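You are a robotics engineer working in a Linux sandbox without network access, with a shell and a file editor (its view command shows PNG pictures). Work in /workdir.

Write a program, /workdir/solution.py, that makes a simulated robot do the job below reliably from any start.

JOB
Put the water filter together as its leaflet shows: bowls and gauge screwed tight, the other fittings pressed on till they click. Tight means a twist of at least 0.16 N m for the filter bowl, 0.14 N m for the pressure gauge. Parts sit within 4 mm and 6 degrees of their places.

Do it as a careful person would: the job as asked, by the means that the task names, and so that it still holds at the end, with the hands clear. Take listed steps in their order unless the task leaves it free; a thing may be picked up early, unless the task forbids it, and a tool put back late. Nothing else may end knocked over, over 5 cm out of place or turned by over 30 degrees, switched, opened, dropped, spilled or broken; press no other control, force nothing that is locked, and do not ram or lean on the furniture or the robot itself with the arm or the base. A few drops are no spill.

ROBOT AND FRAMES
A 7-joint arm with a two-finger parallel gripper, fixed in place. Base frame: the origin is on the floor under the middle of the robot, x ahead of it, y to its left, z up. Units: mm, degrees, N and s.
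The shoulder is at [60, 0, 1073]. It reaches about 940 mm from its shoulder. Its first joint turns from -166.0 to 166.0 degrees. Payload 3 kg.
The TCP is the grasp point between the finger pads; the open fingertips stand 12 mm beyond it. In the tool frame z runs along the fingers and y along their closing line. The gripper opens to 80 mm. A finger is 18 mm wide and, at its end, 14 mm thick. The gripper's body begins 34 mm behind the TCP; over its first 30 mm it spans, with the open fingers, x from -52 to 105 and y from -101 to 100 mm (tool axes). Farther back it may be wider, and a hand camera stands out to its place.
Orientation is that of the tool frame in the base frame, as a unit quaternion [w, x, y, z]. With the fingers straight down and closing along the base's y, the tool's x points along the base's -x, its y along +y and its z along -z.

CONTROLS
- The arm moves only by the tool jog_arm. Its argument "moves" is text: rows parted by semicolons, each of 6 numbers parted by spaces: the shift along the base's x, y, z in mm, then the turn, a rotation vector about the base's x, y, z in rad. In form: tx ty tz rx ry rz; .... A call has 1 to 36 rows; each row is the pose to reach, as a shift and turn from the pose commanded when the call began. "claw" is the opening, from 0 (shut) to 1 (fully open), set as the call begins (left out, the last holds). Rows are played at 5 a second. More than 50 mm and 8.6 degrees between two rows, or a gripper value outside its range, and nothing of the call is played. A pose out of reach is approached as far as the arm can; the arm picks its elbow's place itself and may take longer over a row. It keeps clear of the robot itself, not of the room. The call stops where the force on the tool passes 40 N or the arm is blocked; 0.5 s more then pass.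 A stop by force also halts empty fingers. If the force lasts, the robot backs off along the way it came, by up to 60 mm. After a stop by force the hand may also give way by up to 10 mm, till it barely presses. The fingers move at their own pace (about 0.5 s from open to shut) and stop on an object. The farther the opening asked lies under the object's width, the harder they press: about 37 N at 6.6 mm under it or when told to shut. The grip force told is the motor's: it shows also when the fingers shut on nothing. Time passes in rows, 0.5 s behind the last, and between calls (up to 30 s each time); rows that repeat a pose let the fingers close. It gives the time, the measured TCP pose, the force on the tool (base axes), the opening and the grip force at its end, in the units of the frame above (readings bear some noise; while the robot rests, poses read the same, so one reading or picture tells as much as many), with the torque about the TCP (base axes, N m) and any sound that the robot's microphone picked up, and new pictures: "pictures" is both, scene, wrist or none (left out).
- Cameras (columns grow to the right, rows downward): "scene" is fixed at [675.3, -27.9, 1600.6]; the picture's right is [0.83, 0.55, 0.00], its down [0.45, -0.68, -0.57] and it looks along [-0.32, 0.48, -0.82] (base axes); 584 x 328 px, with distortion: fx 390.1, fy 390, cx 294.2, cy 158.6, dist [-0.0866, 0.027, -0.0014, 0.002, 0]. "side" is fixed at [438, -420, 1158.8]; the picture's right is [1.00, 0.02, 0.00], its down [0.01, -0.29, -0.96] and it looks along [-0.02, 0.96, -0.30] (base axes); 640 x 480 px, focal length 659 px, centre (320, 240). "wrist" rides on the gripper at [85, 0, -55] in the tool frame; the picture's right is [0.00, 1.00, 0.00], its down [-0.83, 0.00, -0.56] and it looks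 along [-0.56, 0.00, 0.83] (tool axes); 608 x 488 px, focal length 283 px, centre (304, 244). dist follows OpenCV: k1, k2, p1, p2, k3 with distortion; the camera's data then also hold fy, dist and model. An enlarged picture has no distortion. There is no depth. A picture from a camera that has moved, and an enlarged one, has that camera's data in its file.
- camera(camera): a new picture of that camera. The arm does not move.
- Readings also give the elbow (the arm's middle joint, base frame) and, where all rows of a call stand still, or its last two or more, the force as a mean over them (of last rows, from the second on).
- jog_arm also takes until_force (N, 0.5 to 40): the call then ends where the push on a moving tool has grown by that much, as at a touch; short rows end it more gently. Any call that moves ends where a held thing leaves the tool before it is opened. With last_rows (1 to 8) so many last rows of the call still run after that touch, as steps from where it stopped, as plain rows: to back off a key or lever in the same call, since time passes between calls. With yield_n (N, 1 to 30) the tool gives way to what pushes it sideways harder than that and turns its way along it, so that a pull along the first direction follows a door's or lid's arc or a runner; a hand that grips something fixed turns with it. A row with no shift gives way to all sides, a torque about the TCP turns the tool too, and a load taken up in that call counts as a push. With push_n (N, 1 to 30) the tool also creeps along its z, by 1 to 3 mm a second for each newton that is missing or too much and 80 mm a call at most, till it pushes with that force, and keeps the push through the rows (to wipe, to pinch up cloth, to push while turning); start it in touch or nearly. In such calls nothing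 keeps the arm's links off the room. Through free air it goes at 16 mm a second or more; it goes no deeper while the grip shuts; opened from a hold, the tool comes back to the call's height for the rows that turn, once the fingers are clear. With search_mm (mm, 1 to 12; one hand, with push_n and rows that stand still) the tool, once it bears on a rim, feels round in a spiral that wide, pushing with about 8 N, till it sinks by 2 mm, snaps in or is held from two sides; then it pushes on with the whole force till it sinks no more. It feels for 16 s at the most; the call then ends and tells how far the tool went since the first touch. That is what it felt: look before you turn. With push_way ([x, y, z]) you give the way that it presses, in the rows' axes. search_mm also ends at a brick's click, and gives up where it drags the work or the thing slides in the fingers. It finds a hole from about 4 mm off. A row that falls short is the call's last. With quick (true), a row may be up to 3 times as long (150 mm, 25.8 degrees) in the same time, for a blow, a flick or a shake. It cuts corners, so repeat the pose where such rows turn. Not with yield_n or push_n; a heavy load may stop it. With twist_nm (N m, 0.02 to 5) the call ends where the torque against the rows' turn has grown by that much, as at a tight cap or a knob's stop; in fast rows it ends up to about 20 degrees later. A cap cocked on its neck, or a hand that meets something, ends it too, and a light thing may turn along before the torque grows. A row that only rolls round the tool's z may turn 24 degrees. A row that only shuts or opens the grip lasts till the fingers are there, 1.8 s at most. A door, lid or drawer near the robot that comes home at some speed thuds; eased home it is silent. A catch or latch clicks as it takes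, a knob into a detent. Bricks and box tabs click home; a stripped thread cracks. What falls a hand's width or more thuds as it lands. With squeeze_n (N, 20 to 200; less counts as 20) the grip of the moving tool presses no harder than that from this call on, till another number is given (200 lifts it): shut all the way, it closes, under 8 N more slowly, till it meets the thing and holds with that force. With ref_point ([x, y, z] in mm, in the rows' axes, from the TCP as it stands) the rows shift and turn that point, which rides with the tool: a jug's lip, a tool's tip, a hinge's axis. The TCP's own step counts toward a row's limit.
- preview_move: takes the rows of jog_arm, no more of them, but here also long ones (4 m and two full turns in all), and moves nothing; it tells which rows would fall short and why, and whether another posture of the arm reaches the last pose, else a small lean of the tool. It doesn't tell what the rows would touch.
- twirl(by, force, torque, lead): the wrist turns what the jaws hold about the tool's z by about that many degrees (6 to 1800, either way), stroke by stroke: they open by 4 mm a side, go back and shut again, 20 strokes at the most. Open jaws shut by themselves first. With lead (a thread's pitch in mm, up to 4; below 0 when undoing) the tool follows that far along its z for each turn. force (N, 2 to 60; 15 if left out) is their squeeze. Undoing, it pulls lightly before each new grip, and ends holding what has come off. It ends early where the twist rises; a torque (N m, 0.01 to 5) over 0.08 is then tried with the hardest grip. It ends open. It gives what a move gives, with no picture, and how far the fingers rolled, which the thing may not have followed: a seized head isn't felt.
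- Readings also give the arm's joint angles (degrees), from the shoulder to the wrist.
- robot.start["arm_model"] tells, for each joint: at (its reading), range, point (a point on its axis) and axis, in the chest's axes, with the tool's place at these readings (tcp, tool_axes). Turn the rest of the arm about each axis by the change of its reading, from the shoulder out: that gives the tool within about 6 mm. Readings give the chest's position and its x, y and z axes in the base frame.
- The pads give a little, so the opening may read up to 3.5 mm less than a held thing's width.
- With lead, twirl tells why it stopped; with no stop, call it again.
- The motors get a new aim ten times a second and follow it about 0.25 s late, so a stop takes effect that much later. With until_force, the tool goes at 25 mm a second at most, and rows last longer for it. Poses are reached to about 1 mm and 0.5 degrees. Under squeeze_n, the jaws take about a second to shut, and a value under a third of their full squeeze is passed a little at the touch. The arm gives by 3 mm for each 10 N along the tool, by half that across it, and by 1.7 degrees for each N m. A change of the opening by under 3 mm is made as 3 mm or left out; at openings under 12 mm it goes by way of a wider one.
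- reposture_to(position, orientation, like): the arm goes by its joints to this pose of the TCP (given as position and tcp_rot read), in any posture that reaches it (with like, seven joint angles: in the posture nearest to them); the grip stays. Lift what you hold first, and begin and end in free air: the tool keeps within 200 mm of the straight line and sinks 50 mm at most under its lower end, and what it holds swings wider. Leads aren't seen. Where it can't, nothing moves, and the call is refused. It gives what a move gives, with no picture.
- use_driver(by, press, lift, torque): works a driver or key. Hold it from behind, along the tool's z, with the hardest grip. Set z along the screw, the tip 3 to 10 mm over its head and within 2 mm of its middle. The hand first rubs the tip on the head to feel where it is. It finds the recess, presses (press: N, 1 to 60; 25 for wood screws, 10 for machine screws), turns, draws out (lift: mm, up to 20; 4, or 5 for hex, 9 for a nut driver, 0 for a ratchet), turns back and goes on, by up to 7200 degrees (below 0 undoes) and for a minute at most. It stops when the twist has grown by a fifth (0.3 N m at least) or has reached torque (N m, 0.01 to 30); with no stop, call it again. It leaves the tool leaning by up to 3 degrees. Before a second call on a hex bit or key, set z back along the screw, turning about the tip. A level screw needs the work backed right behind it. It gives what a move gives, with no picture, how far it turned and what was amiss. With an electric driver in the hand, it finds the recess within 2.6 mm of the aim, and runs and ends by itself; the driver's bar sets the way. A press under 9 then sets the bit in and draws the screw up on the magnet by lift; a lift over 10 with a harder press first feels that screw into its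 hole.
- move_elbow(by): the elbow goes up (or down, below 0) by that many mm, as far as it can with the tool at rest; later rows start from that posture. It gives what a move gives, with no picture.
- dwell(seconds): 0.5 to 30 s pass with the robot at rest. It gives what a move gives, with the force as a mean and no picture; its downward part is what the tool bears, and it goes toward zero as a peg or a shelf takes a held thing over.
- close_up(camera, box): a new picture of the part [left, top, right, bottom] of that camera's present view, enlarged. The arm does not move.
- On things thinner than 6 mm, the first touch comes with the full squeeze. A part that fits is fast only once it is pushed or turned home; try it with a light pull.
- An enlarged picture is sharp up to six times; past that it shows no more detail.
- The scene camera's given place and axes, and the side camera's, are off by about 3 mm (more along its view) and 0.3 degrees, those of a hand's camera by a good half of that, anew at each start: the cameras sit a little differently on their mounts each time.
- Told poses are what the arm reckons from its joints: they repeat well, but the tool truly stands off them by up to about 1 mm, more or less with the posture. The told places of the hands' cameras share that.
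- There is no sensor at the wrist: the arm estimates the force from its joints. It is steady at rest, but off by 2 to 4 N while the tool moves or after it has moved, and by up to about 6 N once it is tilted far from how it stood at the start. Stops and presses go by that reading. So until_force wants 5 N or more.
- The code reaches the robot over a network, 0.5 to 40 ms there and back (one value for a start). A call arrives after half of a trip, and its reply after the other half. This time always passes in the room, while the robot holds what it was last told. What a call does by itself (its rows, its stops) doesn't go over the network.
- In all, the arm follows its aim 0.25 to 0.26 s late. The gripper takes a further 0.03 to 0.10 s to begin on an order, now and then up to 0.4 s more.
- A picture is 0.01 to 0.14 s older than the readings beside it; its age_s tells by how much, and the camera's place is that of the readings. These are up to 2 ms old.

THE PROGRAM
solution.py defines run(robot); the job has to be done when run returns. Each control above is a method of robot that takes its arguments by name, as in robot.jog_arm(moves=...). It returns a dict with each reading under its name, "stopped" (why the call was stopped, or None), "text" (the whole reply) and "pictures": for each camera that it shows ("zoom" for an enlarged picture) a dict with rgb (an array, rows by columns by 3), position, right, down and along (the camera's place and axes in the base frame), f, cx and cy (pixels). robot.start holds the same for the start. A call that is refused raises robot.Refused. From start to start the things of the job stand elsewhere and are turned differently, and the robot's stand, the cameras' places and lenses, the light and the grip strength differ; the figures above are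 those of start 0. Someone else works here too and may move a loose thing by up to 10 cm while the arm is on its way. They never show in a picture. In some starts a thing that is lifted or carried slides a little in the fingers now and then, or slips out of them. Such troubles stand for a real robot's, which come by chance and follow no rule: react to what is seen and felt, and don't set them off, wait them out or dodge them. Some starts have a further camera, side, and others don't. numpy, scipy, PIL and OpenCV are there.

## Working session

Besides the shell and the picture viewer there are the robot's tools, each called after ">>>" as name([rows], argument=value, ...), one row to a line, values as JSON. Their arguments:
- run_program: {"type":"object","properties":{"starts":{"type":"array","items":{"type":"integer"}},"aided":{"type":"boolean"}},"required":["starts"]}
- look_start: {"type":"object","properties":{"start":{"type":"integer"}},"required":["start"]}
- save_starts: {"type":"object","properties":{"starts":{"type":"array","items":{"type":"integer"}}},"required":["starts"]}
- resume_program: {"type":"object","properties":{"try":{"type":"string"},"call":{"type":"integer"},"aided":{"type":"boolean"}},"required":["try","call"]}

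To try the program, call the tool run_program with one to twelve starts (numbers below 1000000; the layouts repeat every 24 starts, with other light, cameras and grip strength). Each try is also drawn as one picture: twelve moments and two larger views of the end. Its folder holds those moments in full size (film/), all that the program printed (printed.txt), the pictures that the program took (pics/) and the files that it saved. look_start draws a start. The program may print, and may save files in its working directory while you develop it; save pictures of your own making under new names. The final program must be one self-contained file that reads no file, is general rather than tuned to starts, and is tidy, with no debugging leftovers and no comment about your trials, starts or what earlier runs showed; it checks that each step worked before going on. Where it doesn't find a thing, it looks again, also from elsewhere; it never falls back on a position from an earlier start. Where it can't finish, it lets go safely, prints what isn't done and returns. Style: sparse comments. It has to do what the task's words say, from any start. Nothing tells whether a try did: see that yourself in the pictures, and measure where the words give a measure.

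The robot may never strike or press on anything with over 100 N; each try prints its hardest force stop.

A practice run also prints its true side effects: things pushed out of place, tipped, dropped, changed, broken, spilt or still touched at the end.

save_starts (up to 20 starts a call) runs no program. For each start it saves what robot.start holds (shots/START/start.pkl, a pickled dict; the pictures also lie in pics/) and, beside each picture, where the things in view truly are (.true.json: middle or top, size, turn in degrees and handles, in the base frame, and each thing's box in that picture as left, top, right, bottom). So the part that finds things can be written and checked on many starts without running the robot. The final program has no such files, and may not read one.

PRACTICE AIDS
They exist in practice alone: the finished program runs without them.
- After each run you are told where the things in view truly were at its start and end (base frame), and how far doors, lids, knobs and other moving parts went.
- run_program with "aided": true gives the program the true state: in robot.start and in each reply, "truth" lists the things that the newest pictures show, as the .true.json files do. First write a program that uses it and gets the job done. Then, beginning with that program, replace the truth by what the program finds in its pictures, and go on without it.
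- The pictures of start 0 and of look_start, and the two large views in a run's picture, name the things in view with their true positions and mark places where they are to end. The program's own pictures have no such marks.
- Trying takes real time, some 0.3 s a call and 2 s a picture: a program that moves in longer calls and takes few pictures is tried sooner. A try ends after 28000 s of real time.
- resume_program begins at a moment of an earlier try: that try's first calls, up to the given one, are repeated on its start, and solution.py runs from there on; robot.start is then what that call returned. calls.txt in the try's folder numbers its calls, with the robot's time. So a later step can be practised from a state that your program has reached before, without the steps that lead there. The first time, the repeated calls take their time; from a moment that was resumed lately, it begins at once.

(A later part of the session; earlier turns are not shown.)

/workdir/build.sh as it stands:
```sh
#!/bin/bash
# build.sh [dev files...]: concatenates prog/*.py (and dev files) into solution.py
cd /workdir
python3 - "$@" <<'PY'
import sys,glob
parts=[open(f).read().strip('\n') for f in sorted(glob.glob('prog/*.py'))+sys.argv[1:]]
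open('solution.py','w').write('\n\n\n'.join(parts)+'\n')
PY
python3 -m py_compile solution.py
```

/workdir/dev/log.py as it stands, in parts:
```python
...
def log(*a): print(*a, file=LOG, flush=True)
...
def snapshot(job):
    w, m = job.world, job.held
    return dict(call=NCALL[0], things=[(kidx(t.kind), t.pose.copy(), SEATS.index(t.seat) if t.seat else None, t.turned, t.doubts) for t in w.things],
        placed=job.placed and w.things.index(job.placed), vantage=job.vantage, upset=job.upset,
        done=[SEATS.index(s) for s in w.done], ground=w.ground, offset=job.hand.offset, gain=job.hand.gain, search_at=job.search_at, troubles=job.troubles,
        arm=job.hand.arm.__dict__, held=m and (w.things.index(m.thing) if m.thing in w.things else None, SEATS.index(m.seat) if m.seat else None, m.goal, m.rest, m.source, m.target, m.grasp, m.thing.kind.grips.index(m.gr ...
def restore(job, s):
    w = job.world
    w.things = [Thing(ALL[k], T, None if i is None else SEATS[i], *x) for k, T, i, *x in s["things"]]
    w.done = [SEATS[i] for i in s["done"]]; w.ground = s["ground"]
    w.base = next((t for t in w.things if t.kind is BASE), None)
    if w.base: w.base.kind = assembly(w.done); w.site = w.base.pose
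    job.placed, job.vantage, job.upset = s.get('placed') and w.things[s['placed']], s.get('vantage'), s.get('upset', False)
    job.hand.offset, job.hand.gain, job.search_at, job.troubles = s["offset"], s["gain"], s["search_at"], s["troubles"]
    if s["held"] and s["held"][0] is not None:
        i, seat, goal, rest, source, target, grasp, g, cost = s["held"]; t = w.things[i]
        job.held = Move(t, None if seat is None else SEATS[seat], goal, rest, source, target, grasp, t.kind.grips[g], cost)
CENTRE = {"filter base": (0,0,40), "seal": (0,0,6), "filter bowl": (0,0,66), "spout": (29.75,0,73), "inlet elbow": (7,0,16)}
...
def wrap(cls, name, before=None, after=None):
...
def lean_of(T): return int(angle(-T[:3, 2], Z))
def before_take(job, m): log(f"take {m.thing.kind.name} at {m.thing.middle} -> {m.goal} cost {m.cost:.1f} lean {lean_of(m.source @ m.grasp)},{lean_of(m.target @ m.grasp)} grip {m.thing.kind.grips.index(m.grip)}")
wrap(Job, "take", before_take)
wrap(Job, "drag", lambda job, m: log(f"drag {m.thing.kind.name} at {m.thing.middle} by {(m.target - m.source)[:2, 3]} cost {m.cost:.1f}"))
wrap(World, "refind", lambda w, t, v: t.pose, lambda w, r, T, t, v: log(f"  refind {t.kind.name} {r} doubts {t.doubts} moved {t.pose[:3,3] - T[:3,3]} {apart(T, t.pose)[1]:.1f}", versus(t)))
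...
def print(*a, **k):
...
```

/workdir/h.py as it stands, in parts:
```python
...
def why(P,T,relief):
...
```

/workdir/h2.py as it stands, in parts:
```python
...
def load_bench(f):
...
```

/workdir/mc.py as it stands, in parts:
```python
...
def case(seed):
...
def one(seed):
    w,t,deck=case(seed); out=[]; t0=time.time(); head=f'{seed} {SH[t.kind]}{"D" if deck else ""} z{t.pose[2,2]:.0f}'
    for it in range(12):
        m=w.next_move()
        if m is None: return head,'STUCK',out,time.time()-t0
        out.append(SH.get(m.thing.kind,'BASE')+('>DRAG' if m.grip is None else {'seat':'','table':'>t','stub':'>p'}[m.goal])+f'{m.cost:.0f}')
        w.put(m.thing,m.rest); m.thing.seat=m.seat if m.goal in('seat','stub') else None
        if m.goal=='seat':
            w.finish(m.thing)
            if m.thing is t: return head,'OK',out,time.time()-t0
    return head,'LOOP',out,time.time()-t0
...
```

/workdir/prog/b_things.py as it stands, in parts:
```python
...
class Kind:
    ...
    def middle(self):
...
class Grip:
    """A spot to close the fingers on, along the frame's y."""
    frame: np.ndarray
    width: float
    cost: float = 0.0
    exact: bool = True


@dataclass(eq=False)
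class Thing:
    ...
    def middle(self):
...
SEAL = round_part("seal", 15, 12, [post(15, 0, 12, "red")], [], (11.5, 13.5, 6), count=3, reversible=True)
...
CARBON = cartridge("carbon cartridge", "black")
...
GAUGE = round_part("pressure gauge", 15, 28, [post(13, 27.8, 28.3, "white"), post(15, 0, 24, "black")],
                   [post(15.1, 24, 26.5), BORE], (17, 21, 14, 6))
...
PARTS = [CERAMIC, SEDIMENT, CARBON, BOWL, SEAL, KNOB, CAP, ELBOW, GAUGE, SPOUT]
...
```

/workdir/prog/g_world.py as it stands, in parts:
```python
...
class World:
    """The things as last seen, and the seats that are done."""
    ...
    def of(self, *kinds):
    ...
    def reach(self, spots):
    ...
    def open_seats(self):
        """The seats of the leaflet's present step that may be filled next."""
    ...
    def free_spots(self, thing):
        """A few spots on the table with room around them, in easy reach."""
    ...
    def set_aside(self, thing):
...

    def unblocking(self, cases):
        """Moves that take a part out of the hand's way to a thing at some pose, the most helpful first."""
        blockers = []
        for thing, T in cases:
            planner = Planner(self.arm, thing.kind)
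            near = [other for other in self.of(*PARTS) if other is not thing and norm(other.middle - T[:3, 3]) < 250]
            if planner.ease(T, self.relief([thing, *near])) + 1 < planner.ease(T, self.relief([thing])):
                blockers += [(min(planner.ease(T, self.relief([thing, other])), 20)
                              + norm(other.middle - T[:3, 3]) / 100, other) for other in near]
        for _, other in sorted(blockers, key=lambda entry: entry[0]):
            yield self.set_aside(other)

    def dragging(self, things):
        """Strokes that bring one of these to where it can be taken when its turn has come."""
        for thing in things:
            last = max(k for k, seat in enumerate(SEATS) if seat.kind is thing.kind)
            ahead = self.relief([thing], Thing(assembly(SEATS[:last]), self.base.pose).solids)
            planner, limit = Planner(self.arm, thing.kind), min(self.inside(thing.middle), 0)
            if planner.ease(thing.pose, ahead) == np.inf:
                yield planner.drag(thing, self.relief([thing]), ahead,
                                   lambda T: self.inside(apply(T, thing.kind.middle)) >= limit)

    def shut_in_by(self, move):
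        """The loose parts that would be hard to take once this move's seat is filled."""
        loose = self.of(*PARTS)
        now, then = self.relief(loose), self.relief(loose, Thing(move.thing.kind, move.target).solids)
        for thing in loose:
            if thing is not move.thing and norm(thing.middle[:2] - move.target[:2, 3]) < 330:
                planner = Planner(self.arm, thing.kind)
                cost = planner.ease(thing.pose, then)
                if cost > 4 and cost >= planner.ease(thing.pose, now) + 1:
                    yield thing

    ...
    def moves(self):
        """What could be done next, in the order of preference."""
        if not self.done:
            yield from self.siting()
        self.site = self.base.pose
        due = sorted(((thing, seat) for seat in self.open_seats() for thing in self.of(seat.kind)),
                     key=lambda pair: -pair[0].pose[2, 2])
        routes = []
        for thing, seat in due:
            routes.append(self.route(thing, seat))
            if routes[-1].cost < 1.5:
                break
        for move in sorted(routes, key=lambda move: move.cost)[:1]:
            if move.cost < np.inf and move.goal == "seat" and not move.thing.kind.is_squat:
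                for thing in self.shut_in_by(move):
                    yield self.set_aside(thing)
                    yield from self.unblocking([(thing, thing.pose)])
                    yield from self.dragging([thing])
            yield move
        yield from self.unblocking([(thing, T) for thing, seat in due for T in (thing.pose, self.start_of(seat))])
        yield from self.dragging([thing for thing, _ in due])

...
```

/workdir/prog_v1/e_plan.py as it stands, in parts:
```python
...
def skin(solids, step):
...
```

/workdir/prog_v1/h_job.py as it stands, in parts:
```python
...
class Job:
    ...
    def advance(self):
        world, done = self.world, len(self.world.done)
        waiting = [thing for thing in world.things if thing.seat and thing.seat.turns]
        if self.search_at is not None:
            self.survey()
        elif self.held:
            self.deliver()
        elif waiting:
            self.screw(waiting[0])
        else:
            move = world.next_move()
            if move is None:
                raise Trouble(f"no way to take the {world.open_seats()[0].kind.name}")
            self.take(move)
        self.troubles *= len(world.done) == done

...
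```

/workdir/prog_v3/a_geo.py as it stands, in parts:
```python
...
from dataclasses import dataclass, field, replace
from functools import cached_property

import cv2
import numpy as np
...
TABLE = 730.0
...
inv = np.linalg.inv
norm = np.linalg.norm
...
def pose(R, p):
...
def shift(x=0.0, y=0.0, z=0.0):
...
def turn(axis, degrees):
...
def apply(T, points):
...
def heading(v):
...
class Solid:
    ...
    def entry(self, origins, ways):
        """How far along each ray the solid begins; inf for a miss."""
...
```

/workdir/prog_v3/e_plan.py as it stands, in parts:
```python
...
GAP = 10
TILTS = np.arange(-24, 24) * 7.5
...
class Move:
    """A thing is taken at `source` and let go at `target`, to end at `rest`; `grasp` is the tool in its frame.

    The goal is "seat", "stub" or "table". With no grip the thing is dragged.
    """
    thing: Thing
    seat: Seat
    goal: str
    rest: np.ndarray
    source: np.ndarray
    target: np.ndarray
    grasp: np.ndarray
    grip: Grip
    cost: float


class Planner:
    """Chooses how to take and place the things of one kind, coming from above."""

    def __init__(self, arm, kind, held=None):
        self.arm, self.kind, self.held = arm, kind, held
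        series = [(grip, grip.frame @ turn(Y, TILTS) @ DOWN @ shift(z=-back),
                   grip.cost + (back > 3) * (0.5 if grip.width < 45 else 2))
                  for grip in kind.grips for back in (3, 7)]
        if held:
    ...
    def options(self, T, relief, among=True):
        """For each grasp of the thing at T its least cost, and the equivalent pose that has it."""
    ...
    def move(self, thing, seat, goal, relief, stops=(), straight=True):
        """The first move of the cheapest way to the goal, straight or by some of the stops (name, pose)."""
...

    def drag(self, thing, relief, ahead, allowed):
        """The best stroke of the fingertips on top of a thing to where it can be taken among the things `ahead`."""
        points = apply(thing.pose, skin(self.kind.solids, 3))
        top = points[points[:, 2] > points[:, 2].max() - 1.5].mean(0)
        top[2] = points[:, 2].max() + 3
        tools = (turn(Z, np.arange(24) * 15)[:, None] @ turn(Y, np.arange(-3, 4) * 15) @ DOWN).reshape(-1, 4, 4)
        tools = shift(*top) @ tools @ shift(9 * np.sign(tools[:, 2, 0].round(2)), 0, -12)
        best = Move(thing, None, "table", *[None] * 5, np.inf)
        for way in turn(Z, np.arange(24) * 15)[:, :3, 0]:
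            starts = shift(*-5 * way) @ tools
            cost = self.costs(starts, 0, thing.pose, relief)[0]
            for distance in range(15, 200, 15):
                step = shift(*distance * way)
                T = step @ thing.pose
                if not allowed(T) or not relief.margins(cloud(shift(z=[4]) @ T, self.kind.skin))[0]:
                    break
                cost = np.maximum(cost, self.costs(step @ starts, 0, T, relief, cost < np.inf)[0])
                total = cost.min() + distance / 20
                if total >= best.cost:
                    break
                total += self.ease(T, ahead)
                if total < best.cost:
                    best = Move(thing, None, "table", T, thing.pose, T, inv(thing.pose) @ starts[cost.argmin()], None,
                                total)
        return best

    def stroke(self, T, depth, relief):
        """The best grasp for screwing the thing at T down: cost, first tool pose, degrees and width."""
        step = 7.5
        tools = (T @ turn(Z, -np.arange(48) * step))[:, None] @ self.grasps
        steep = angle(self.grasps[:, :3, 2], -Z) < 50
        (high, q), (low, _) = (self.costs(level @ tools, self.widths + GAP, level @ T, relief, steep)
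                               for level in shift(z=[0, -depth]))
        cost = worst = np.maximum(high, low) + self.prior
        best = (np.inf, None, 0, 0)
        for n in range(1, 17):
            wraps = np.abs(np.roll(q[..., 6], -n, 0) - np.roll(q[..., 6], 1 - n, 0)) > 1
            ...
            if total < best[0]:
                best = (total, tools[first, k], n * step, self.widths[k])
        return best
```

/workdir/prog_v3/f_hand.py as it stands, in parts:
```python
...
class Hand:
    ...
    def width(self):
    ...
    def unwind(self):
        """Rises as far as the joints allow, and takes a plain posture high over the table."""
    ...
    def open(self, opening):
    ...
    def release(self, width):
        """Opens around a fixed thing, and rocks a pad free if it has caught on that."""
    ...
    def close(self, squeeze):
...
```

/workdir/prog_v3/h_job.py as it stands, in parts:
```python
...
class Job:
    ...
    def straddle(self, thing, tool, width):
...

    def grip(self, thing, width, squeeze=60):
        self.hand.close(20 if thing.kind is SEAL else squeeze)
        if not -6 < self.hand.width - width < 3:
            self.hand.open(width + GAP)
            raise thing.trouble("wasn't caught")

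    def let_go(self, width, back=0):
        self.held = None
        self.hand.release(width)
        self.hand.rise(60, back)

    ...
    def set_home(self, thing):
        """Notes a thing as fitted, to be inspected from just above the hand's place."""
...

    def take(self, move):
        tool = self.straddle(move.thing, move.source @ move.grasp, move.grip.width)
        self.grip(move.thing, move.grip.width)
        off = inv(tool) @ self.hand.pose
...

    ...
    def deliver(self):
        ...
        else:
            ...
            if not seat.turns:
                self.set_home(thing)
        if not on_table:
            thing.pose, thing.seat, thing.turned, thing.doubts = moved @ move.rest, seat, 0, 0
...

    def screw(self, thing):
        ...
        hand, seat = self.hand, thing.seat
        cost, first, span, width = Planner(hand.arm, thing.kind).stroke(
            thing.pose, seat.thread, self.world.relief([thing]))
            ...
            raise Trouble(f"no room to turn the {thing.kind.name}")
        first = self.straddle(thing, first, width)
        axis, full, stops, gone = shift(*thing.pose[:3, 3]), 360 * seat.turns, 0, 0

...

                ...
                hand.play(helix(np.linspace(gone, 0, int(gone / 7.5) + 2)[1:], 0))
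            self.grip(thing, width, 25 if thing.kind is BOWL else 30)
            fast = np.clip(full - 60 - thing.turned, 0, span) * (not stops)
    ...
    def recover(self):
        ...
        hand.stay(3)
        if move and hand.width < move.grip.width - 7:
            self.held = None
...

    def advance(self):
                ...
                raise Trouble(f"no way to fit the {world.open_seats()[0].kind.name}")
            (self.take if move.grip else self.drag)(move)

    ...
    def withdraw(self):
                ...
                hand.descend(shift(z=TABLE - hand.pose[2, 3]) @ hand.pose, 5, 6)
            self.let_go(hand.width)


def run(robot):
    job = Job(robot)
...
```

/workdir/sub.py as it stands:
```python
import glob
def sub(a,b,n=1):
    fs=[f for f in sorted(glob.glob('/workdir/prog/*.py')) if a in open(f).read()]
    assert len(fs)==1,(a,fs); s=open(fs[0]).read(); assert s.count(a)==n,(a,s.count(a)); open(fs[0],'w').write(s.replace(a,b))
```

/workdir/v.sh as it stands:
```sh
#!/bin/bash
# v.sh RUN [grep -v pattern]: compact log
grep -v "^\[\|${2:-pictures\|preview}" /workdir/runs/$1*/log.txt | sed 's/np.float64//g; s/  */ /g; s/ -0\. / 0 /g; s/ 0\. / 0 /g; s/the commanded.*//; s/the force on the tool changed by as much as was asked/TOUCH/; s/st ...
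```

```bash
cd /workdir && W=175 ./v.sh 038 "pictures\|preview\|follow\|survey\|missing" | grep -A7 "^drag" | head -30; W=200 ./v.sh 038 "pictures\|preview\|follow\|survey\|missing" | grep -A9 "^lay" | head -42
```

```text
drag inlet elbow at [220.5 554.4 740. ] by [-31.8 31.8] cost 2.4
 #16 n1 {claw: 0.0} p[371.4 385.8 1099.1] F[1.5 0.3 -1.1] w0.0 g20 q[65 -22 -14 148 -35 24 -136] 
 #18 n20 {} p[227.5 551.1 840.0] F[1.0 0.9 -0.5] w0.0 g19 q[76 31 -2 109 -4 55 -14] 
 #20 n36 {uf: 6} p[226.7 554.9 771.0] F[1.0 1.5 -0.5] w0.0 g19 q[76 39 -2 107 -4 48 -13] 
 #21 n5 {uf: 6} p[227.6 555.1 768.5] F[1.0 1.4 0.8] w0.0 g19 q[76 40 -2 107 -4 48 -13] row 4: TOUCH; 
 #22 n1 {} p[228.0 556.2 768.4] F[1.5 1.1 3.7] w0.0 g19 q[76 40 -2 107 -4 48 -13] 
 #23 n9 {uf: 10} p[227.1 557.5 768.7] F[0.3 0.3 0.8] w0.0 g19 q[76 40 -1 107 -5 48 -13] row 3: TOUCH; 
 #24 n3 {} p[226.9 556.8 828.1] F[1.6 1.1 -0.3] w0.0 g19 q[75 33 -1 108 -5 54 -13] 
--
drag inlet elbow at [220. 554.3 740. ] by [31.8 31.8] cost 2.4
 #37 n1 {claw: 0.0} p[373.3 387.8 1099.6] F[0.8 0.2 -1.2] w0.0 g20 q[58 -22 -8 148 -31 23 -139] 
 #39 n20 {} p[220.1 552.9 840.2] F[0.6 0.1 0.4] w0.0 g19 q[72 31 3 109 -7 55 -10] 
 #41 n36 {uf: 6} p[220.3 554.6 770.9] F[1.4 0.7 -0.4] w0.0 g19 q[72 39 3 107 -8 49 -10] 
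 #42 n5 {uf: 6} p[220.7 555.7 768.5] F[0.8 0.2 0.6] w0.0 g20 q[72 39 3 107 -8 48 -10] row 4: TOUCH; 
 #43 n1 {} p[220.7 555.5 768.3] F[2.0 -0.3 6.7] w0.0 g19 q[72 39 3 107 -8 48 -10] 
 #44 n9 {uf: 10} p[251.6 587.3 765.1] F[-0.9 2.8 5.0] w0.0 g19 q[70 45 3 97 -8 53 -13] 
 #45 n3 {} p[252.3 585.8 823.6] F[2.1 0.0 -0.3] w0.0 g20 q[70 38 4 99 -8 58 -13] 
--
drag tap knob at [244.1 422.4 741.9] by [45. 0.] cost 4.1
 #58 n1 {claw: 0.0} p[372.1 387.3 1098.6] F[1.6 0.1 -0.3] w0.0 g20 q[50 -22 0 149 -25 21 -143] 
 #60 n9 {} p[240.7 428.1 854.5] F[-0.1 1.8 -0.6] w0.0 g20 q[59 9 4 152 -24 4 -153] 
 #61 n5 {uf: 10} p[240.9 428.4 830.8] F[1.2 2.0 0.2] w0.0 g19 q[64 14 -2 151 -30 0 -148] 
 #63 n36 {uf: 6} p[240.5 429.2 768.3] F[0.2 0.3 0.1] w0.0 g19 q[76 27 -15 147 -33 -10 -142] row 34: TOUCH; 
 #64 n1 {} p[240.6 429.2 768.3] F[0.1 -1.1 6.0] w0.0 g19 q[76 27 -15 147 -33 -10 -142] 
 #65 n9 {uf: 10} p[240.7 429.2 768.2] F[0.0 0.1 2.2] w0.0 g19 q[76 27 -15 147 -33 -10 -142] row 2: TOUCH; 
 #66 n3 {} p[240.5 429.2 828.3] F[1.4 -0.4 -0.5] w0.0 g20 q[63 14 -2 150 -33 0 -145] 
lay carbon cartridge inf
take carbon cartridge at [670.2 503.7 777.5] -> table cost inf lean 17990 grip 0
 #79 n1 {claw: 0.6} p[370.8 387.7 1098.1] F[0.9 0.4 -1.2] w47.5 g0 q[39 -22 13 150 -13 20 -152] 
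 PREVIEW would fall short: row 29 (row 29: joint 2 7 at its end (1 is at the shoulder); short by 40.0 mm and 8.0 degrees; no clear posture reaches the last po
 #81 n1 {position: [371.05894184539966 387.10702451540016 1110.0] like: [51.16402633719742 -10.194453550417926 0.0 124.34912216958314 0.058072660678495744 65.91069262209946 -180.2071888835648] orienta
 #82 n36 {} p[431.0 661.0 1106.2] F[2.1 -2.5 1.3] w47.5 g0 q[36 55 14 67 98 102 16] 
 #83 n16 {} p[633.8 519.0 1108.6] F[2.2 -2.1 -0.5] w47.5 g0 q[19 99 74 37 92 107 119] 
PRINT carbon cartridge FellShort(the arm fell short)
 #84 n3 {} p[633.8 519.0 1108.6] F[2.4 -2.6 -0.5] w47.5 g0 q[19 99 74 37 92 107 119] 
 #85 n1 {claw: 0.72} p[634.1 519.5 1108.7] F[2.1 -2.7 -0.4] w57.4 g0 q[19 99 74 36 92 107 119] 
--
lay seal inf
take seal at [366.4 682.5 736. ] -> table cost inf lean 17990 grip 0
 #99 n1 {claw: 0.5} p[370.0 385.4 1098.3] F[0.4 0.0 -1.8] w39.5 g0 q[37 -23 15 150 -11 20 -153] 
 #101 n36 {} p[256.0 480.5 1030.0] F[3.6 -1.3 1.6] w39.5 g0 q[39 60 19 73 56 148 40] 
 #102 n13 {} p[319.4 564.9 1031.1] F[2.9 -3.1 -1.0] w39.5 g0 q[39 81 30 63 104 149 95] row 11: the arm was blocked; 
PRINT seal Trouble(row 11: the arm was blocked; 
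 #103 n3 {} p[320.0 565.9 1031.0] F[2.8 -2.6 -0.6] w39.5 g0 q[39 81 30 63 104 149 95] 
 #104 n1 {claw: 0.62} p[320.0 565.9 1031.0] F[2.7 -2.5 -0.6] w49.4 g0 q[39 81 30 63 104 149 95] 
 #105 n2 {} p[319.9 565.3 1059.7] F[2.8 -2.4 -0.1] w49.4 g0 q[37 77 32 68 104 148 94] 
 #106 n1 {position: [319.3999999999999 564.8999999999999 1110.0] like: [65.39765299069708 11.469756857597206 0.0 97.91438418933356 -0.099404371771554 70.61775617019227 59.960455137298084] orientation:
--
lay pressure gauge inf
take pressure gauge at [374.1 408.4 744.1] -> table cost inf lean 17990 grip 0
 #119 n1 {claw: 0.5} p[387.4 387.3 1100.4] F[1.1 1.0 -1.5] w39.5 g0 q[46 -20 4 147 -21 21 -146] 
 #121 n36 {} p[311.6 420.0 1100.5] F[0.5 -1.4 1.8] w39.5 g0 q[35 41 4 98 75 150 27] 
 #122 n9 {} p[374.2 408.2 1105.5] F[2.6 -2.4 -0.4] w39.5 g0 q[14 49 31 122 118 154 85] 
 #123 n16 {uf: 10} p[373.9 408.9 1045.0] F[2.7 -2.4 1.1] w39.5 g0 q[20 57 24 116 114 158 82] row 15: the arm was blocked; 
PRINT pressure gauge Trouble(row 15: the arm was blocked; 
 #124 n3 {} p[373.9 408.9 1045.0] F[2.7 -2.4 1.2] w39.5 g0 q[20 57 24 116 114 158 82] 
 #125 n1 {claw: 0.62} p[373.9 408.9 1045.0] F[2.7 -2.5 1.1] w49.4 g0 q[20 57 24 116 114 158 82] 
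 #126 n1 {} p[374.1 408.8 1060.1] F[3.4 -1.2 0.2] w49.4 g0 q[18 55 26 118 115 157 82] 
--
lay inlet elbow inf
take inlet elbow at [220.1 548.8 740. ] -> table cost inf lean 90179 grip 0
 #140 n1 {claw: 0.6} p[333.8 417.9 1098.7] F[0.8 0.6 -1.7] w49.4 g0 q[67 -22 -11 148 -32 24 -138] 
 #142 n21 {} p[221.1 548.1 881.8] F[3.6 -0.5 -1.2] w49.4 g0 q[94 56 -1 81 -58 115 -199] 
 #143 n8 {uf: 10} p[220.8 548.1 841.3] F[2.2 -0.3 -0.8] w49.4 g0 q[94 62 -1 78 -58 114 -197] 
PRINT inlet elbow Trouble(no room for the hand at the inlet elbow)
 #145 n3 {} p[220.7 548.1 841.1] F[2.2 -0.3 -0.8] w49.4 g0 q[94 62 -1 78 -58 114 -197] 
 #146 n1 {claw: 0.74} p[220.7 548.1 841.1] F[2.2 -0.3 -0.8] w59.5 g0 q[94 62 -1 78 -58 114 -197] 
 #147 n11 {} p[221.4 547.7 1060.1] F[3.1 -1.3 -1.7] w59.5 g0 q[86 38 11 88 -68 126 -209] 
```

```bash
cd /workdir && python3 - <<'EOF'
from sub import sub
s=open('prog/e_plan.py').read()
i,j=s.index('    def drag(self'),s.index('    def stroke(self')
s=s[:i]+s[j:]
s=s.replace('''    The goal is "seat", "stub" or "table". With no grip the thing is dragged.
''','''    The goal is "seat", "stub" or "table".
''')
s=s.replace('''class Planner:''','''def makeshift_grips(thing):
    """Level grips across a thing at any heading. It may turn as the fingers close."""
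    points, grips = apply(thing.pose, skin(thing.kind.solids, 3)), []
    for solid in thing.solids:
        radius, _, half = solid.half
        spare = max(half - radius, 0)
        for along in np.linspace(-spare, spare, int(spare / 7) + 1 if half > 3 else 0):
            spot = apply(solid.frame, along * Z)
            spot[2] = max(spot[2], points[:, 2].min() + 7.5)
            for way, aside in product(range(0, 360, 15), (-5, 0, 5)):
                frame = shift(*spot) @ turn(Z, way) @ shift(aside)
                x, y, _ = apply(inv(frame), points).T
                y = y[(np.abs(x) < 11) & (np.abs(y) < 45)]
                if np.ptp(y) < 80 - GAP:
                    cost = np.ptp(y) / 10 + abs(aside) / 5 + norm(spot - thing.middle) / 30
                    frame = inv(thing.pose) @ frame @ shift(y=(y.min() + y.max()) / 2)
                    grips.append(Grip(frame, np.ptp(y), cost, give=np.ptp(y) - 5))
    return grips


class Planner:''')
open('prog/e_plan.py','w').write(s)
sub("from functools import cached_property\n","from functools import cached_property\nfrom itertools import product\n")
sub('''    """A spot to close the fingers on, along the frame's y."""''','''    """A spot to close the fingers on, along the frame's y. They may close by `give` under its width."""''')
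sub("    exact: bool = True\n","    exact: bool = True\n    give: float = 6.0\n")
s=open('prog/g_world.py').read()
i,j=s.index('    def unblocking(self'),s.index('    def shut_in_by(self')
s=s[:i]+'''    def unblocking(self, cases):
        """Moves that take a part out of the hand's way to a thing at some pose, the most helpful first."""
        blockers = []
        for thing, T in cases:
            planner = Planner(self.arm, thing.kind)
            near = [other for other in self.of(*PARTS) if other is not thing and norm(other.middle - T[:3, 3]) < 250]

            def ease(gone):
                return min(planner.ease(T, self.relief([thing, *gone])), 20)

            now, free = ease([]), ease(near)
            for other in near * bool(free + 1 < now):
                gain = max(now - ease([other]), (ease(set(near) - {other}) - free) / 2)
                blockers += [(norm(other.middle - T[:3, 3]) / 100 - gain, other)] * bool(gain > 0.3)
        for _, other in sorted(blockers, key=lambda entry: entry[0]):
            yield self.set_aside(other)

    def fetching(self, things):
        """Moves that bring a part that no usual grip gets at to where there is room."""
        for thing in things:
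            usual, relief = Planner(self.arm, thing.kind), self.relief([thing])
            if usual.ease(thing.pose, relief) < np.inf:
                continue
            planner = Planner(self.arm, replace(thing.kind, grips=makeshift_grips(thing), is_round=False))
            foot = shift(*-thing.middle[:2], -apply(thing.pose, thing.kind.skin)[:, 2].min()) @ thing.pose
            rests = [shift(*self.free_spots(thing)[0], TABLE) @ turn(Z, way) @ foot for way in range(0, 360, 45)]
            for rest in sorted(rests, key=lambda T: usual.ease(T, relief))[:2]:
                yield planner.move(thing, None, rest, relief)

'''+s[j:]
s=s.replace("self.dragging(","self.fetching(")
open('prog/g_world.py','w').write(s)
s=open('prog/h_job.py').read()
i,j=s.index('    def drag(self'),s.index('    def take(self')
s=s[:i]+s[j:]
s=s.replace("(self.take if move.grip else self.drag)(move)","self.take(move)")
s=s.replace('''    def grip(self, thing, width, squeeze=60):
        self.hand.close(20 if thing.kind is SEAL else squeeze)
        if not -6 < self.hand.width - width < 3:
            self.hand.open(width + GAP)''','''    def grip(self, thing, grip, squeeze=60):
        self.hand.close(20 if thing.kind is SEAL else squeeze)
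        if not -grip.give < self.hand.width - grip.width < 3:
            self.hand.open(grip.width + GAP)''')
s=s.replace("self.grip(move.thing, move.grip.width)","self.grip(move.thing, move.grip)")
s=s.replace("cost, first, span, width = Planner","cost, first, span, grip = Planner").replace("first = self.straddle(thing, first, width)","first = self.straddle(thing, first, grip.width)")
s=s.replace("                hand.release(width)\n","                hand.release(grip.width)\n").replace("self.grip(thing, width, 25","self.grip(thing, grip, 25").replace("        self.set_home(thing)\n        self.let_go(width)","        self.set_home(thing)\n        self.let_go(grip.width)")
s=s.replace("hand.width < move.grip.width - 7:","hand.width < move.grip.width - move.grip.give - 1:")
s=s.replace('''            self.let_go(hand.width)

''','''            self.let_go(hand.width)
            hand.unwind()

''')
open('prog/h_job.py','w').write(s)
sub("cost, first tool pose, degrees and width.","cost, first tool pose, degrees and grip.")
sub("best = (total, tools[first, k], n * step, self.widths[k])","best = (total, tools[first, k], n * step, self.grips[k])")
sub("best = (np.inf, None, 0, 0)","best = (np.inf, None, 0, None)")
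s=open('dev/log.py').read()
s=s.replace("m.thing.kind.grips.index(m.grip), m.cost))","m.grip.__dict__, m.cost))").replace("t.kind.grips[g], cost)","t.kind.grips[g] if isinstance(g, int) else Grip(**g), cost)")
s=s.replace("grip {m.thing.kind.grips.index(m.grip)}","grip {m.thing.kind.grips.index(m.grip) if m.grip in m.thing.kind.grips else 'MAKESHIFT %.0f' % m.grip.width}")
s='\n'.join(l for l in s.split('\n') if not l.startswith('wrap(Job, "drag"'))
open('dev/log.py','w').write(s)
for f in ('mc.py','ps.py'):
    s=open(f).read().replace("'>DRAG' if m.grip is None","'>FETCH' if m.grip not in m.thing.kind.grips"); open(f,'w').write(s)
EOF
export OMP_NUM_THREADS=1; S=$(grep "DRAG\|STUCK\|LOOP" tmp/mc0.txt | cut -d' ' -f1 | paste -sd,); timeout 570 python3 mc.py =$S | tr '\n' ';'
```

```text
20 W z0 OK W>FETCH13 W>t5 W0 6s;44 s z0 STUCK  2s;70 K z0 STUCK  4s;72 E z0 OK E>FETCH5 E>t11 E3 4s;76 knD z-1 STUCK E>t10 E3 6s;90 K z0 OK K>FETCH20 K5 4s;94 K z0 OK K>FETCH7 O2 K>t6 K0 10s;112 s z0 OK s>FETCH6 s>t11 s8 5s;116 s z0 LOOP K>t3 W>t3 K>t3 K>t3 K>t3 K>t3 K>t3 K>t3 K>t3 K>t3 K>t3 K>t3 75s;118 E z1 OK E>FETCH5 E4 2s;123 G z0 OK G>FETCH4 G>t8 G2 5s;133 spD z-0 OK sp>FETCH5 sp>p7 sp0 4s;141 capD z0 STUCK  2s;143 B z0 STUCK B>t9 B4 13s;147 sp z-0 OK sp>FETCH3 sp>p8 sp0 4s;153 E z1 OK E>FETCH3 E3 2s;164 s z0 STUCK s1 4s;174 E z1 OK E>FETCH3 E6 6s;208 sp z-0 OK sp>FETCH4 sp>p7 sp0 5s;210 capD z1 STUCK  4s;213 GD z0 STUCK  2s;236 E z0 OK E>FETCH4 E>t11 E3 4s;257 capD z1 STUCK  3s;261 E z0 LOOP W0 B>t7 B0 B>t8 B0 B>t11 B4 G2 cap6 kn2 E>t13 E>t10 26s;274 sp z-0 OK sp>FETCH3 sp>p6 sp0 4s;280 sp z-0 OK sp>FETCH10 sp>p7 sp0 4s;295 s z0 OK s>FETCH11 s>t11 s8 6s;
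```

```bash
cd /workdir && cat >> mcv.py <<'EOF'
for a in sys.argv[1:]:
    w,t,deck=case(int(a)); k=replace(t.kind,grips=makeshift_grips(t),is_round=False); P=Planner(arm,k); print(a,len(k.grips),why(P,t.pose,w.relief([t])))
EOF
rm -f tmp/a.png; OMP_NUM_THREADS=1 python3 mcv.py 44 76 141 143 164 257 116 70 | tail -8
```

```text
44 72 ik 578/3600 lean 15-90 tipT 578 bodyT 187 ownT 187 ownB 187 links 185 tips 185 body 36 
76 72 ik 1979/3600 lean 0-90 tipT 1979 bodyT 1656 ownT 1656 ownB 1656 links 1625 tips 62 body 1 
141 72 ik 2369/3600 lean 0-90 tipT 2369 bodyT 1906 ownT 1906 ownB 1906 links 1783 tips 125 body 0 
143 154 ik 1319/7700 lean 15-90 tipT 1319 bodyT 679 ownT 465 ownB 74 links 0 tips 0 body 0 
164 72 ik 2200/3600 lean 0-90 tipT 2200 bodyT 1368 ownT 1368 ownB 1368 links 1350 tips 32 body 0 
257 72 ik 2341/3600 lean 0-90 tipT 2341 bodyT 1840 ownT 1840 ownB 1840 links 1784 tips 85 body 0 
116 72 ik 2195/3600 lean 0-90 tipT 2195 bodyT 1349 ownT 1349 ownB 1349 links 1349 tips 24 body 0 
70 228 ik 3156/11400 lean 0-90 tipT 3156 bodyT 1530 ownT 1110 ownB 992 links 212 tips 48 body 0 
```

View /workdir/tmp/a.png

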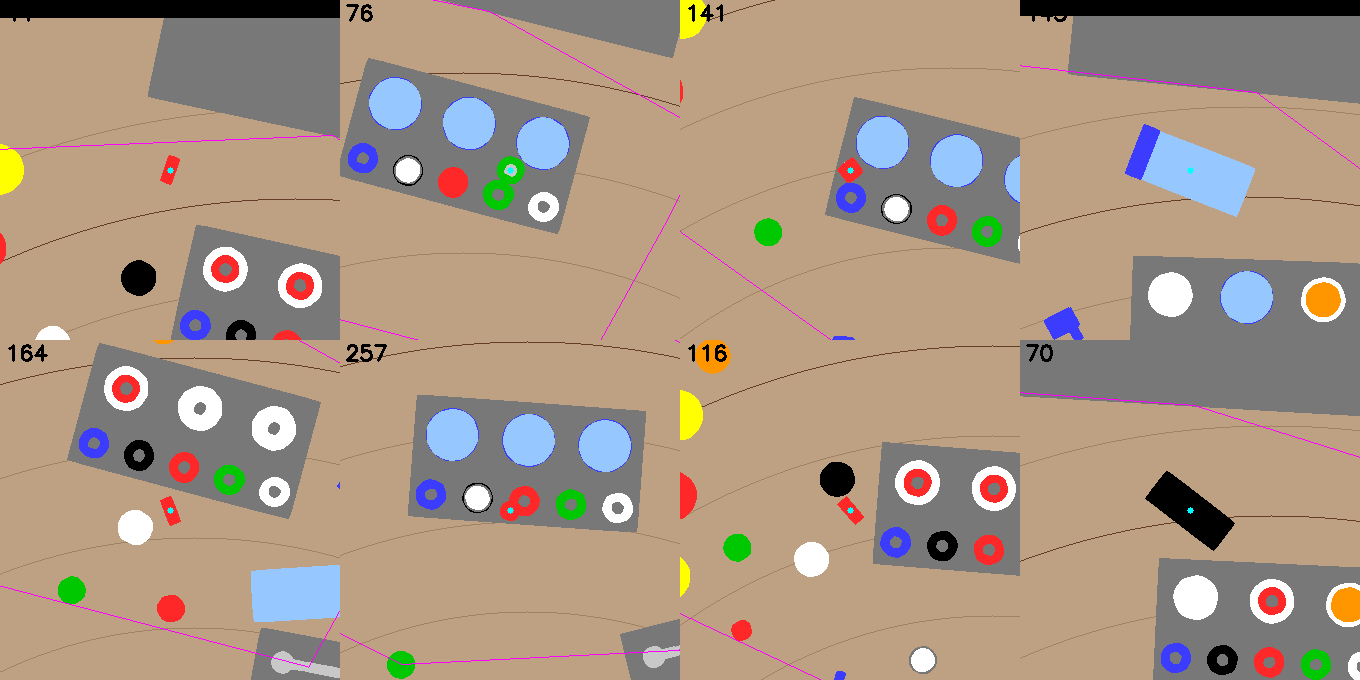

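```bash
cd /workdir && python3 - <<'EOF'
from sub import sub
sub('''    def unblocking(self, cases):''','''    def unblocking(self, cases, kind=None):''')
sub('''            planner = Planner(self.arm, thing.kind)
            near =''','''            planner = Planner(self.arm, kind or thing.kind)
            near =''')
sub('''            planner = Planner(self.arm, replace(thing.kind, grips=makeshift_grips(thing), is_round=False))
''','''            kind = replace(thing.kind, grips=makeshift_grips(thing), is_round=False)
''')
sub('''            rests = [shift(*self.free_spots(thing)[0], TABLE) @ turn(Z, way) @ foot for way in range(0, 360, 45)]
            for rest in sorted(rests, key=lambda T: usual.ease(T, relief))[:2]:
                yield planner.move(thing, None, rest, relief)
''','''            rests = shift(*self.free_spots(thing)[0], TABLE) @ turn(Z, np.arange(12) * 30) @ foot
            if Planner(self.arm, kind).ease(thing.pose, relief) < np.inf:
                for rest in sorted(rests, key=lambda T: usual.ease(T, relief)):
                    yield Planner(self.arm, kind).move(thing, None, rest, relief)
            yield from self.unblocking([(thing, thing.pose)], kind)
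''')
sub('''        merit = np.minimum(room, np.minimum(inside + 35, 80))
''','''        for due in set(self.of(*(seat.kind for seat in self.open_seats()))) - {thing}:
            room = np.minimum(room, np.maximum(norm(spots - due.middle[:2], axis=1) - 70, room - 25))
        merit = np.minimum(room, np.minimum(inside + 35, 80))
''')
EOF
export OMP_NUM_THREADS=1; timeout 570 python3 mc.py =44,76,164,116,141,143 | tr '\n' ';'; seq 0 23 | xargs -n 2 -P 2 timeout 500 python3 ps.py > tmp/ps.txt; cut -c1-230 tmp/ps.txt | awk '{print $1,$2,$NF}' | tr '\n' ';'; grep -c FETCH tmp/ps.txt
```

```text
44 s z0 OK s>FETCH7 K>t3 s>t11 s6 14s;76 knD z-1 STUCK E>t10 E3 7s;164 s z0 OK s1 W>t3 s>FETCH5 s8 12s;116 s z0 OK K>t3 W>t3 s>t13 s8 17s;141 capD z0 STUCK  1s;143 B z0 STUCK B>t9 B4 9s;0 34s OK18;2 35s OK18;1 26s OK18;3 26s OK17;4 31s OK19;6 38s OK19;5 31s OK17;7 31s OK18;8 34s OK18;10 30s OK16;9 27s OK18;11 34s OK20;12 35s OK19;14 45s OK19;13 33s OK18;15 27s OK19;18 21s OK16;16 35s OK18;19 22s OK18;17 38s OK19;20 40s OK20;22 40s OK21;21 40s OK19;23 27s OK16;0
```

```bash
cd /workdir && cat > tmp/a.py <<'EOF'
exec(open('/workdir/h2.py').read())
w,_=load_bench('90')
for k in (CARBON,GAUGE):
    t=w.of(k)[0]; rest=k.rests[1]; relief=w.relief([t]); P=Planner(arm,k); spot=w.free_spots(t)[0]
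    print(spot,w.reach(spot),[round(float(P.move(t, None, shift(*spot, TABLE) @ turn(Z, way) @ shift(*-apply(rest, t.kind.middle)[:2]) @ rest, relief).cost),1) for way in range(0, 360, 45)])
    print(why(P,shift(*spot, TABLE) @ shift(*-apply(rest, t.kind.middle)[:2]) @ rest,relief), why(P,t.pose,relief))
    take=P.options(t.pose,relief)[0].reshape(-1,48); print([ (TILTS[np.isfinite(r)].tolist() or [0])[::max(1,np.isfinite(r).sum()-1)] for r in take])
    take=P.options(shift(*spot, TABLE) @ shift(*-apply(rest, t.kind.middle)[:2]) @ rest,relief)[0].reshape(-1,48); print([ (TILTS[np.isfinite(r)].tolist() or [0])[::max(1,np.isfinite(r).sum()-1)] for r in take])
EOF
OMP_NUM_THREADS=1 python3 tmp/a.py
```

```text
[443.2 366.6] 530.3919771106979 [inf, inf, inf, inf, inf, inf, inf, inf]
ik 1835/2400 lean 0-90 tipT 767 bodyT 495 ownT 495 ownB 427 links 427 tips 357 body 194  ik 3532/9600 lean 0-90 tipT 3207 bodyT 2654 ownT 2654 ownB 1380 links 1352 tips 1348 body 925 
[[-45.0, 60.0], [-45.0, 67.5], [-45.0, 67.5], [-45.0, 67.5], [-45.0, 52.5], [-45.0, 60.0], [0], [0]]
[[-112.5, 105.0], [-112.5, 112.5], [-112.5, 105.0], [-112.5, 112.5], [-112.5, 105.0], [-112.5, 112.5], [-105.0, 120.0], [-105.0, 120.0]]
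[413.2 366.6] 509.13579718882283 [inf, inf, inf, inf, inf, inf, inf, inf]
ik 955/1200 lean 0-90 tipT 320 bodyT 160 ownT 160 ownB 160 links 160 tips 160 body 99  ik 3539/4800 lean 0-90 tipT 2551 bodyT 1369 ownT 1369 ownB 1369 links 1369 tips 1276 body 332 
[[-30.0, 45.0], [-30.0, 52.5], [-30.0, 52.5], [-37.5, 52.5], [-30.0, 30.0], [-30.0, 45.0], [0], [0]]
[[-105.0, 112.5], [-105.0, 112.5], [-105.0, 112.5], [-105.0, 112.5], [-105.0, 112.5], [-105.0, 112.5], [-105.0, 105.0], [-105.0, 105.0]]
```

```bash
cd /workdir && cat > tmp/a.py <<'EOF'
exec(open('/workdir/h2.py').read())
w,_=load_bench('90')
k=CARBON; t=w.of(k)[0]; rest=k.rests[1]; relief=w.relief([t]); P=Planner(arm,k); spot=w.free_spots(t)[0]
for way in (0,45,90,135):
    G=shift(*spot, TABLE) @turn(Z,way)@ shift(*-apply(rest, t.kind.middle)[:2]) @ rest
    c=P.options(G,relief)[0].reshape(-1,48); print(way,TILTS[np.isfinite(c[1])].tolist())
a=P.options(t.pose,relief)[0].reshape(-1,48); print(TILTS[np.isfinite(a[1])].tolist())
m=P.move(t,None,G,relief); print(m.cost)
EOF
OMP_NUM_THREADS=1 python3 tmp/a.py
```

```text
0 [-112.5, -105.0, -97.5, -90.0, -82.5, -75.0, -67.5, 75.0, 82.5, 90.0, 97.5, 105.0, 112.5]
45 [-105.0, -97.5, -90.0, -82.5, -75.0, 75.0, 82.5, 90.0, 97.5, 105.0, 112.5]
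90 [-120.0, -112.5, -105.0, -97.5, -90.0, -82.5, -75.0, 75.0, 90.0, 97.5, 105.0, 112.5]
135 [-105.0, -97.5, -90.0, -82.5, -75.0, -67.5, -60.0, 82.5, 90.0, 97.5, 105.0, 112.5]
[-45.0, -37.5, -30.0, -22.5, -15.0, -7.5, 0.0, 7.5, 15.0, 22.5, 30.0, 37.5, 45.0, 52.5, 60.0, 67.5]
inf
```

```bash
cd /workdir && cat > dev/fetch.py <<'EOF'
# forced makeshift grips, development only
_next, _fetched, _frng = World.next_move, set(), np.random.default_rng(1)
def next_move(w):
    m = _next(w)
    if m and m.thing is not w.base and m.thing not in _fetched and m.thing.pose[2, 2] < 0.9:
        t = m.thing; _fetched.add(t); relief = w.relief([t]); grips = makeshift_grips(t)
        foot = shift(*-t.middle[:2], -apply(t.pose, t.kind.skin)[:, 2].min()) @ t.pose
        for _ in range(8):
            kind = replace(t.kind, grips=[grips[_frng.integers(len(grips))]], is_round=False)
            f = min((Planner(w.arm, kind).move(t, None, T, relief) for T in shift(*w.free_spots(t)[0], TABLE) @ turn(Z, np.arange(6) * 60) @ foot), key=lambda f: f.cost)
            if f.cost - f.grip.cost < 5: return f
    return m
World.next_move = next_move
EOF
./build.sh dev/log.py dev/drop.py dev/fetch.py
```

```text
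(no output)
```

>>> run_program(starts=[99,100,103], aided=true)

```text
start 99: the program ran to its end; ended at 1651 s after 790 calls; force stops 0; side effects: none; picture: runs/039_start99/film.png
truly, at the start (base frame, mm): filter base middle [467.0, 597.0, 770.0], turned -48.0 degrees; cartridge seal middle [353.0, 790.0, 736.0], turned 53.0 degrees; sediment cartridge middle [328.0, 544.0, 777.0], turned -52.0 degrees; cartridge seal middle [298.0, 668.0, 736.0], turned -164.0 degrees; carbon cartridge middle [511.0, 767.0, 777.0], turned -124.0 degrees; cartridge seal middle [291.0, 484.0, 736.0], turned 152.0 degrees; ceramic cartridge middle [239.0, 706.0, 777.0], turned -136.0 degrees; filter bowl middle [699.0, 540.0, 758.0], turned 121.0 degrees; filter bowl middle [666.0, 398.0, 758.0], turned -64.0 degrees; filter bowl middle [604.0, 323.0, 796.0], turned 38.0 degrees; inlet elbow middle [251.0, 598.0, 740.0], turned -63.0 degrees; pressure gauge middle [165.0, 592.0, 744.0], turned 99.0 degrees; drain cap middle [538.0, 418.0, 740.0], turned 50.0 degrees; tap knob middle [354.0, 443.0, 742.0], turned -99.0 degrees; filter spout middle [475.0, 310.0, 815.0], turned -59.0 degrees; spout holder middle [473.0, 313.0, 743.0], turned -59.0 degrees
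truly, at the end (base frame, mm): filter base middle [464.0, 593.0, 770.0], turned -48.0 degrees; cartridge seal middle [540.0, 547.0, 784.0], turned 139.0 degrees; sediment cartridge middle [427.0, 673.0, 837.0], turned -130.0 degrees; cartridge seal middle [483.0, 611.0, 784.0], turned -166.0 degrees; carbon cartridge middle [484.0, 610.0, 837.0], turned -143.0 degrees; cartridge seal middle [427.0, 673.0, 784.0], turned -115.0 degrees; ceramic cartridge middle [540.0, 548.0, 837.0], turned 101.0 degrees; filter bowl middle [540.0, 547.0, 828.0], turned 34.0 degrees; filter bowl middle [427.0, 674.0, 828.0], turned 94.0 degrees; filter bowl middle [483.0, 610.0, 828.0], turned -116.0 degrees; inlet elbow middle [359.0, 648.0, 778.0], turned -48.0 degrees; pressure gauge middle [398.0, 604.0, 776.0], turned -84.0 degrees; drain cap middle [433.0, 565.0, 772.0], turned -45.0 degrees; tap knob middle [467.0, 526.0, 774.0], turned 110.0 degrees; filter spout middle [522.0, 465.0, 836.0], turned -49.0 degrees; spout holder middle [474.0, 313.0, 743.0], turned -59.0 degrees
Looking again: PROVOKED drop of seal at row 2/17 z 75
Looking again: PROVOKED drop of filter bowl at row 13/30 z 190
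Looking again: PROVOKED drop of filter bowl at row 3/4 z 72
Looking again: PROVOKED drop of filter bowl at row 17/29 z 78
Looking again: PROVOKED drop of filter bowl at row 2/29 z 75
The filter is put together.

start 100: the program ran to its end; ended at 2630 s after 1180 calls; force stops 0; side effects: wf holder tipped; wf holder on the floor; wf spout on the floor; picture: runs/039_start100/film.png
truly, at the start (base frame, mm): filter base middle [354.0, 573.0, 770.0], turned -45.0 degrees; cartridge seal middle [336.0, 762.0, 736.0], turned 57.0 degrees; sediment cartridge middle [72.0, 584.0, 777.0], turned 58.0 degrees; cartridge seal middle [39.0, 669.0, 736.0], turned -52.0 degrees; carbon cartridge middle [159.0, 775.0, 777.0], turned 80.0 degrees; cartridge seal middle [186.0, 638.0, 736.0], turned 128.0 degrees; ceramic cartridge middle [293.0, 449.0, 777.0], turned -138.0 degrees; filter bowl middle [535.0, 561.0, 758.0], turned -110.0 degrees; filter bowl middle [448.0, 675.0, 758.0], turned 156.0 degrees; filter bowl middle [636.0, 480.0, 758.0], turned 9.0 degrees; inlet elbow middle [206.0, 516.0, 740.0], turned -129.0 degrees; pressure gauge middle [142.0, 699.0, 744.0], turned 3.0 degrees; drain cap middle [385.0, 373.0, 740.0], turned 161.0 degrees; tap knob middle [519.0, 436.0, 742.0], turned -44.0 degrees; filter spout middle [355.0, 303.0, 815.0], turned -47.0 degrees; spout holder middle [353.0, 306.0, 743.0], turned -47.0 degrees
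truly, at the end (base frame, mm): filter base middle [352.0, 571.0, 770.0], turned -44.0 degrees; cartridge seal middle [431.0, 531.0, 784.0], turned -46.0 degrees; sediment cartridge middle [309.0, 648.0, 837.0], turned -76.0 degrees; cartridge seal middle [370.0, 589.0, 784.0], turned -36.0 degrees; carbon cartridge middle [369.0, 590.0, 837.0], turned 81.0 degrees; cartridge seal middle [309.0, 649.0, 784.0], turned 39.0 degrees; ceramic cartridge middle [431.0, 531.0, 837.0], turned 17.0 degrees; filter bowl middle [370.0, 590.0, 828.0], turned -11.0 degrees; filter bowl middle [308.0, 648.0, 828.0], turned -57.0 degrees; filter bowl middle [431.0, 531.0, 828.0], turned 14.0 degrees; inlet elbow middle [32.0, 626.0, 740.0], turned -45.0 degrees; pressure gauge middle [285.0, 577.0, 776.0], turned -133.0 degrees; drain cap middle [323.0, 541.0, 772.0], turned -11.0 degrees; tap knob middle [360.0, 505.0, 774.0], turned 180.0 degrees; filter spout middle [273.0, 181.0, 9.0], turned 130.0 degrees
Looking again: the filter bowl met something
Looking again: PROVOKED drop of filter bowl at row 2/11 z 316
Looking again: PROVOKED drop of ceramic cartridge at row 4/24 z 106
Looking again: stopped in row 4: the held thing left the tool; the commanded pose is now the measured one
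Looking again: PROVOKED drop of ceramic cartridge at row 16/23 z 142
Looking again: PROVOKED drop of ceramic cartridge at row 2/12 z 62
Looking again: the spout isn't where it was
Looking again: stopped in row 4: the held thing left the tool; the commanded pose is now the measured one
Looking again: the spout wasn't caught
Looking again: not to be seen: spout
Looking again: not to be seen: spout
Looking again: the spout wasn't caught
Looking again: PROVOKED drop of inlet elbow at row 7/8 z 55
Looking again: not to be seen: spout
Looking again: no way to fit the inlet elbow
Looking again: no way to fit the inlet elbow
Looking again: no way to fit the inlet elbow
Looking again: no way to fit the inlet elbow
Looking again: no way to fit the inlet elbow
Looking again: no way to fit the inlet elbow
Looking again: no way to fit the inlet elbow
Looking again: no way to fit the inlet elbow
Looking again: no way to fit the inlet elbow
Not done: inlet elbow, spout

start 103: the program ran to its end; ended at 832 s after 344 calls; force stops 1, the hardest at 40 N; side effects: none; picture: runs/039_start103/film.png
truly, at the start (base frame, mm): filter base middle [495.0, 502.0, 770.0], turned -45.0 degrees; cartridge seal middle [550.0, 626.0, 736.0], turned 116.0 degrees; sediment cartridge middle [300.0, 655.0, 777.0], turned 177.0 degrees; cartridge seal middle [448.0, 306.0, 736.0], turned 37.0 degrees; carbon cartridge middle [295.0, 554.0, 777.0], turned -23.0 degrees; cartridge seal middle [413.0, 746.0, 736.0], turned -48.0 degrees; ceramic cartridge middle [226.0, 455.0, 777.0], turned 108.0 degrees; filter bowl middle [739.0, 412.0, 758.0], turned 125.0 degrees; filter bowl middle [677.0, 320.0, 758.0], turned -174.0 degrees; filter bowl middle [596.0,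 240.0, 758.0], turned 131.0 degrees; inlet elbow middle [400.0, 391.0, 740.0], turned 38.0 degrees; pressure gauge middle [405.0, 683.0, 744.0], turned 66.0 degrees; drain cap middle [330.0, 440.0, 740.0], turned 99.0 degrees; tap knob middle [626.0, 542.0, 742.0], turned -144.0 degrees; filter spout middle [496.0, 195.0, 815.0], turned -54.0 degrees; spout holder middle [494.0, 197.0, 743.0], turned -54.0 degrees
truly, at the end (base frame, mm): 
Looking again: not to be seen: ceramic cartridge, carbon cartridge, filter bowl
Looking again: not to be seen: ceramic cartridge, carbon cartridge, filter bowl
Looking again: PROVOKED drop of seal at row 6/21 z 93
Looking again: PROVOKED drop of seal at row 12/13 z 119
Looking again: PROVOKED drop of seal at row 6/25 z 72
Looking again: not to be seen: carbon cartridge
Looking again: the pressure gauge met something
Looking again: the pressure gauge met something
Looking again: the pressure gauge met something
Looking again: the pressure gauge met something
Looking again: the pressure gauge met something
Looking again: stopped in row 25: the force on the tool passed its limit at 40 N (the readings are from after the stop); the commanded pose is now the measured one
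Looking again: PROVOKED drop of pressure gauge at row 5/10 z 184
Looking again: the seal met something
Looking again: the seal met something
Not done: seal, sediment cartridge, carbon cartridge, ceramic cartridge, filter bowl, filter bowl, filter bowl, pressure gauge, drain cap, tap knob, inlet elbow, spout
```

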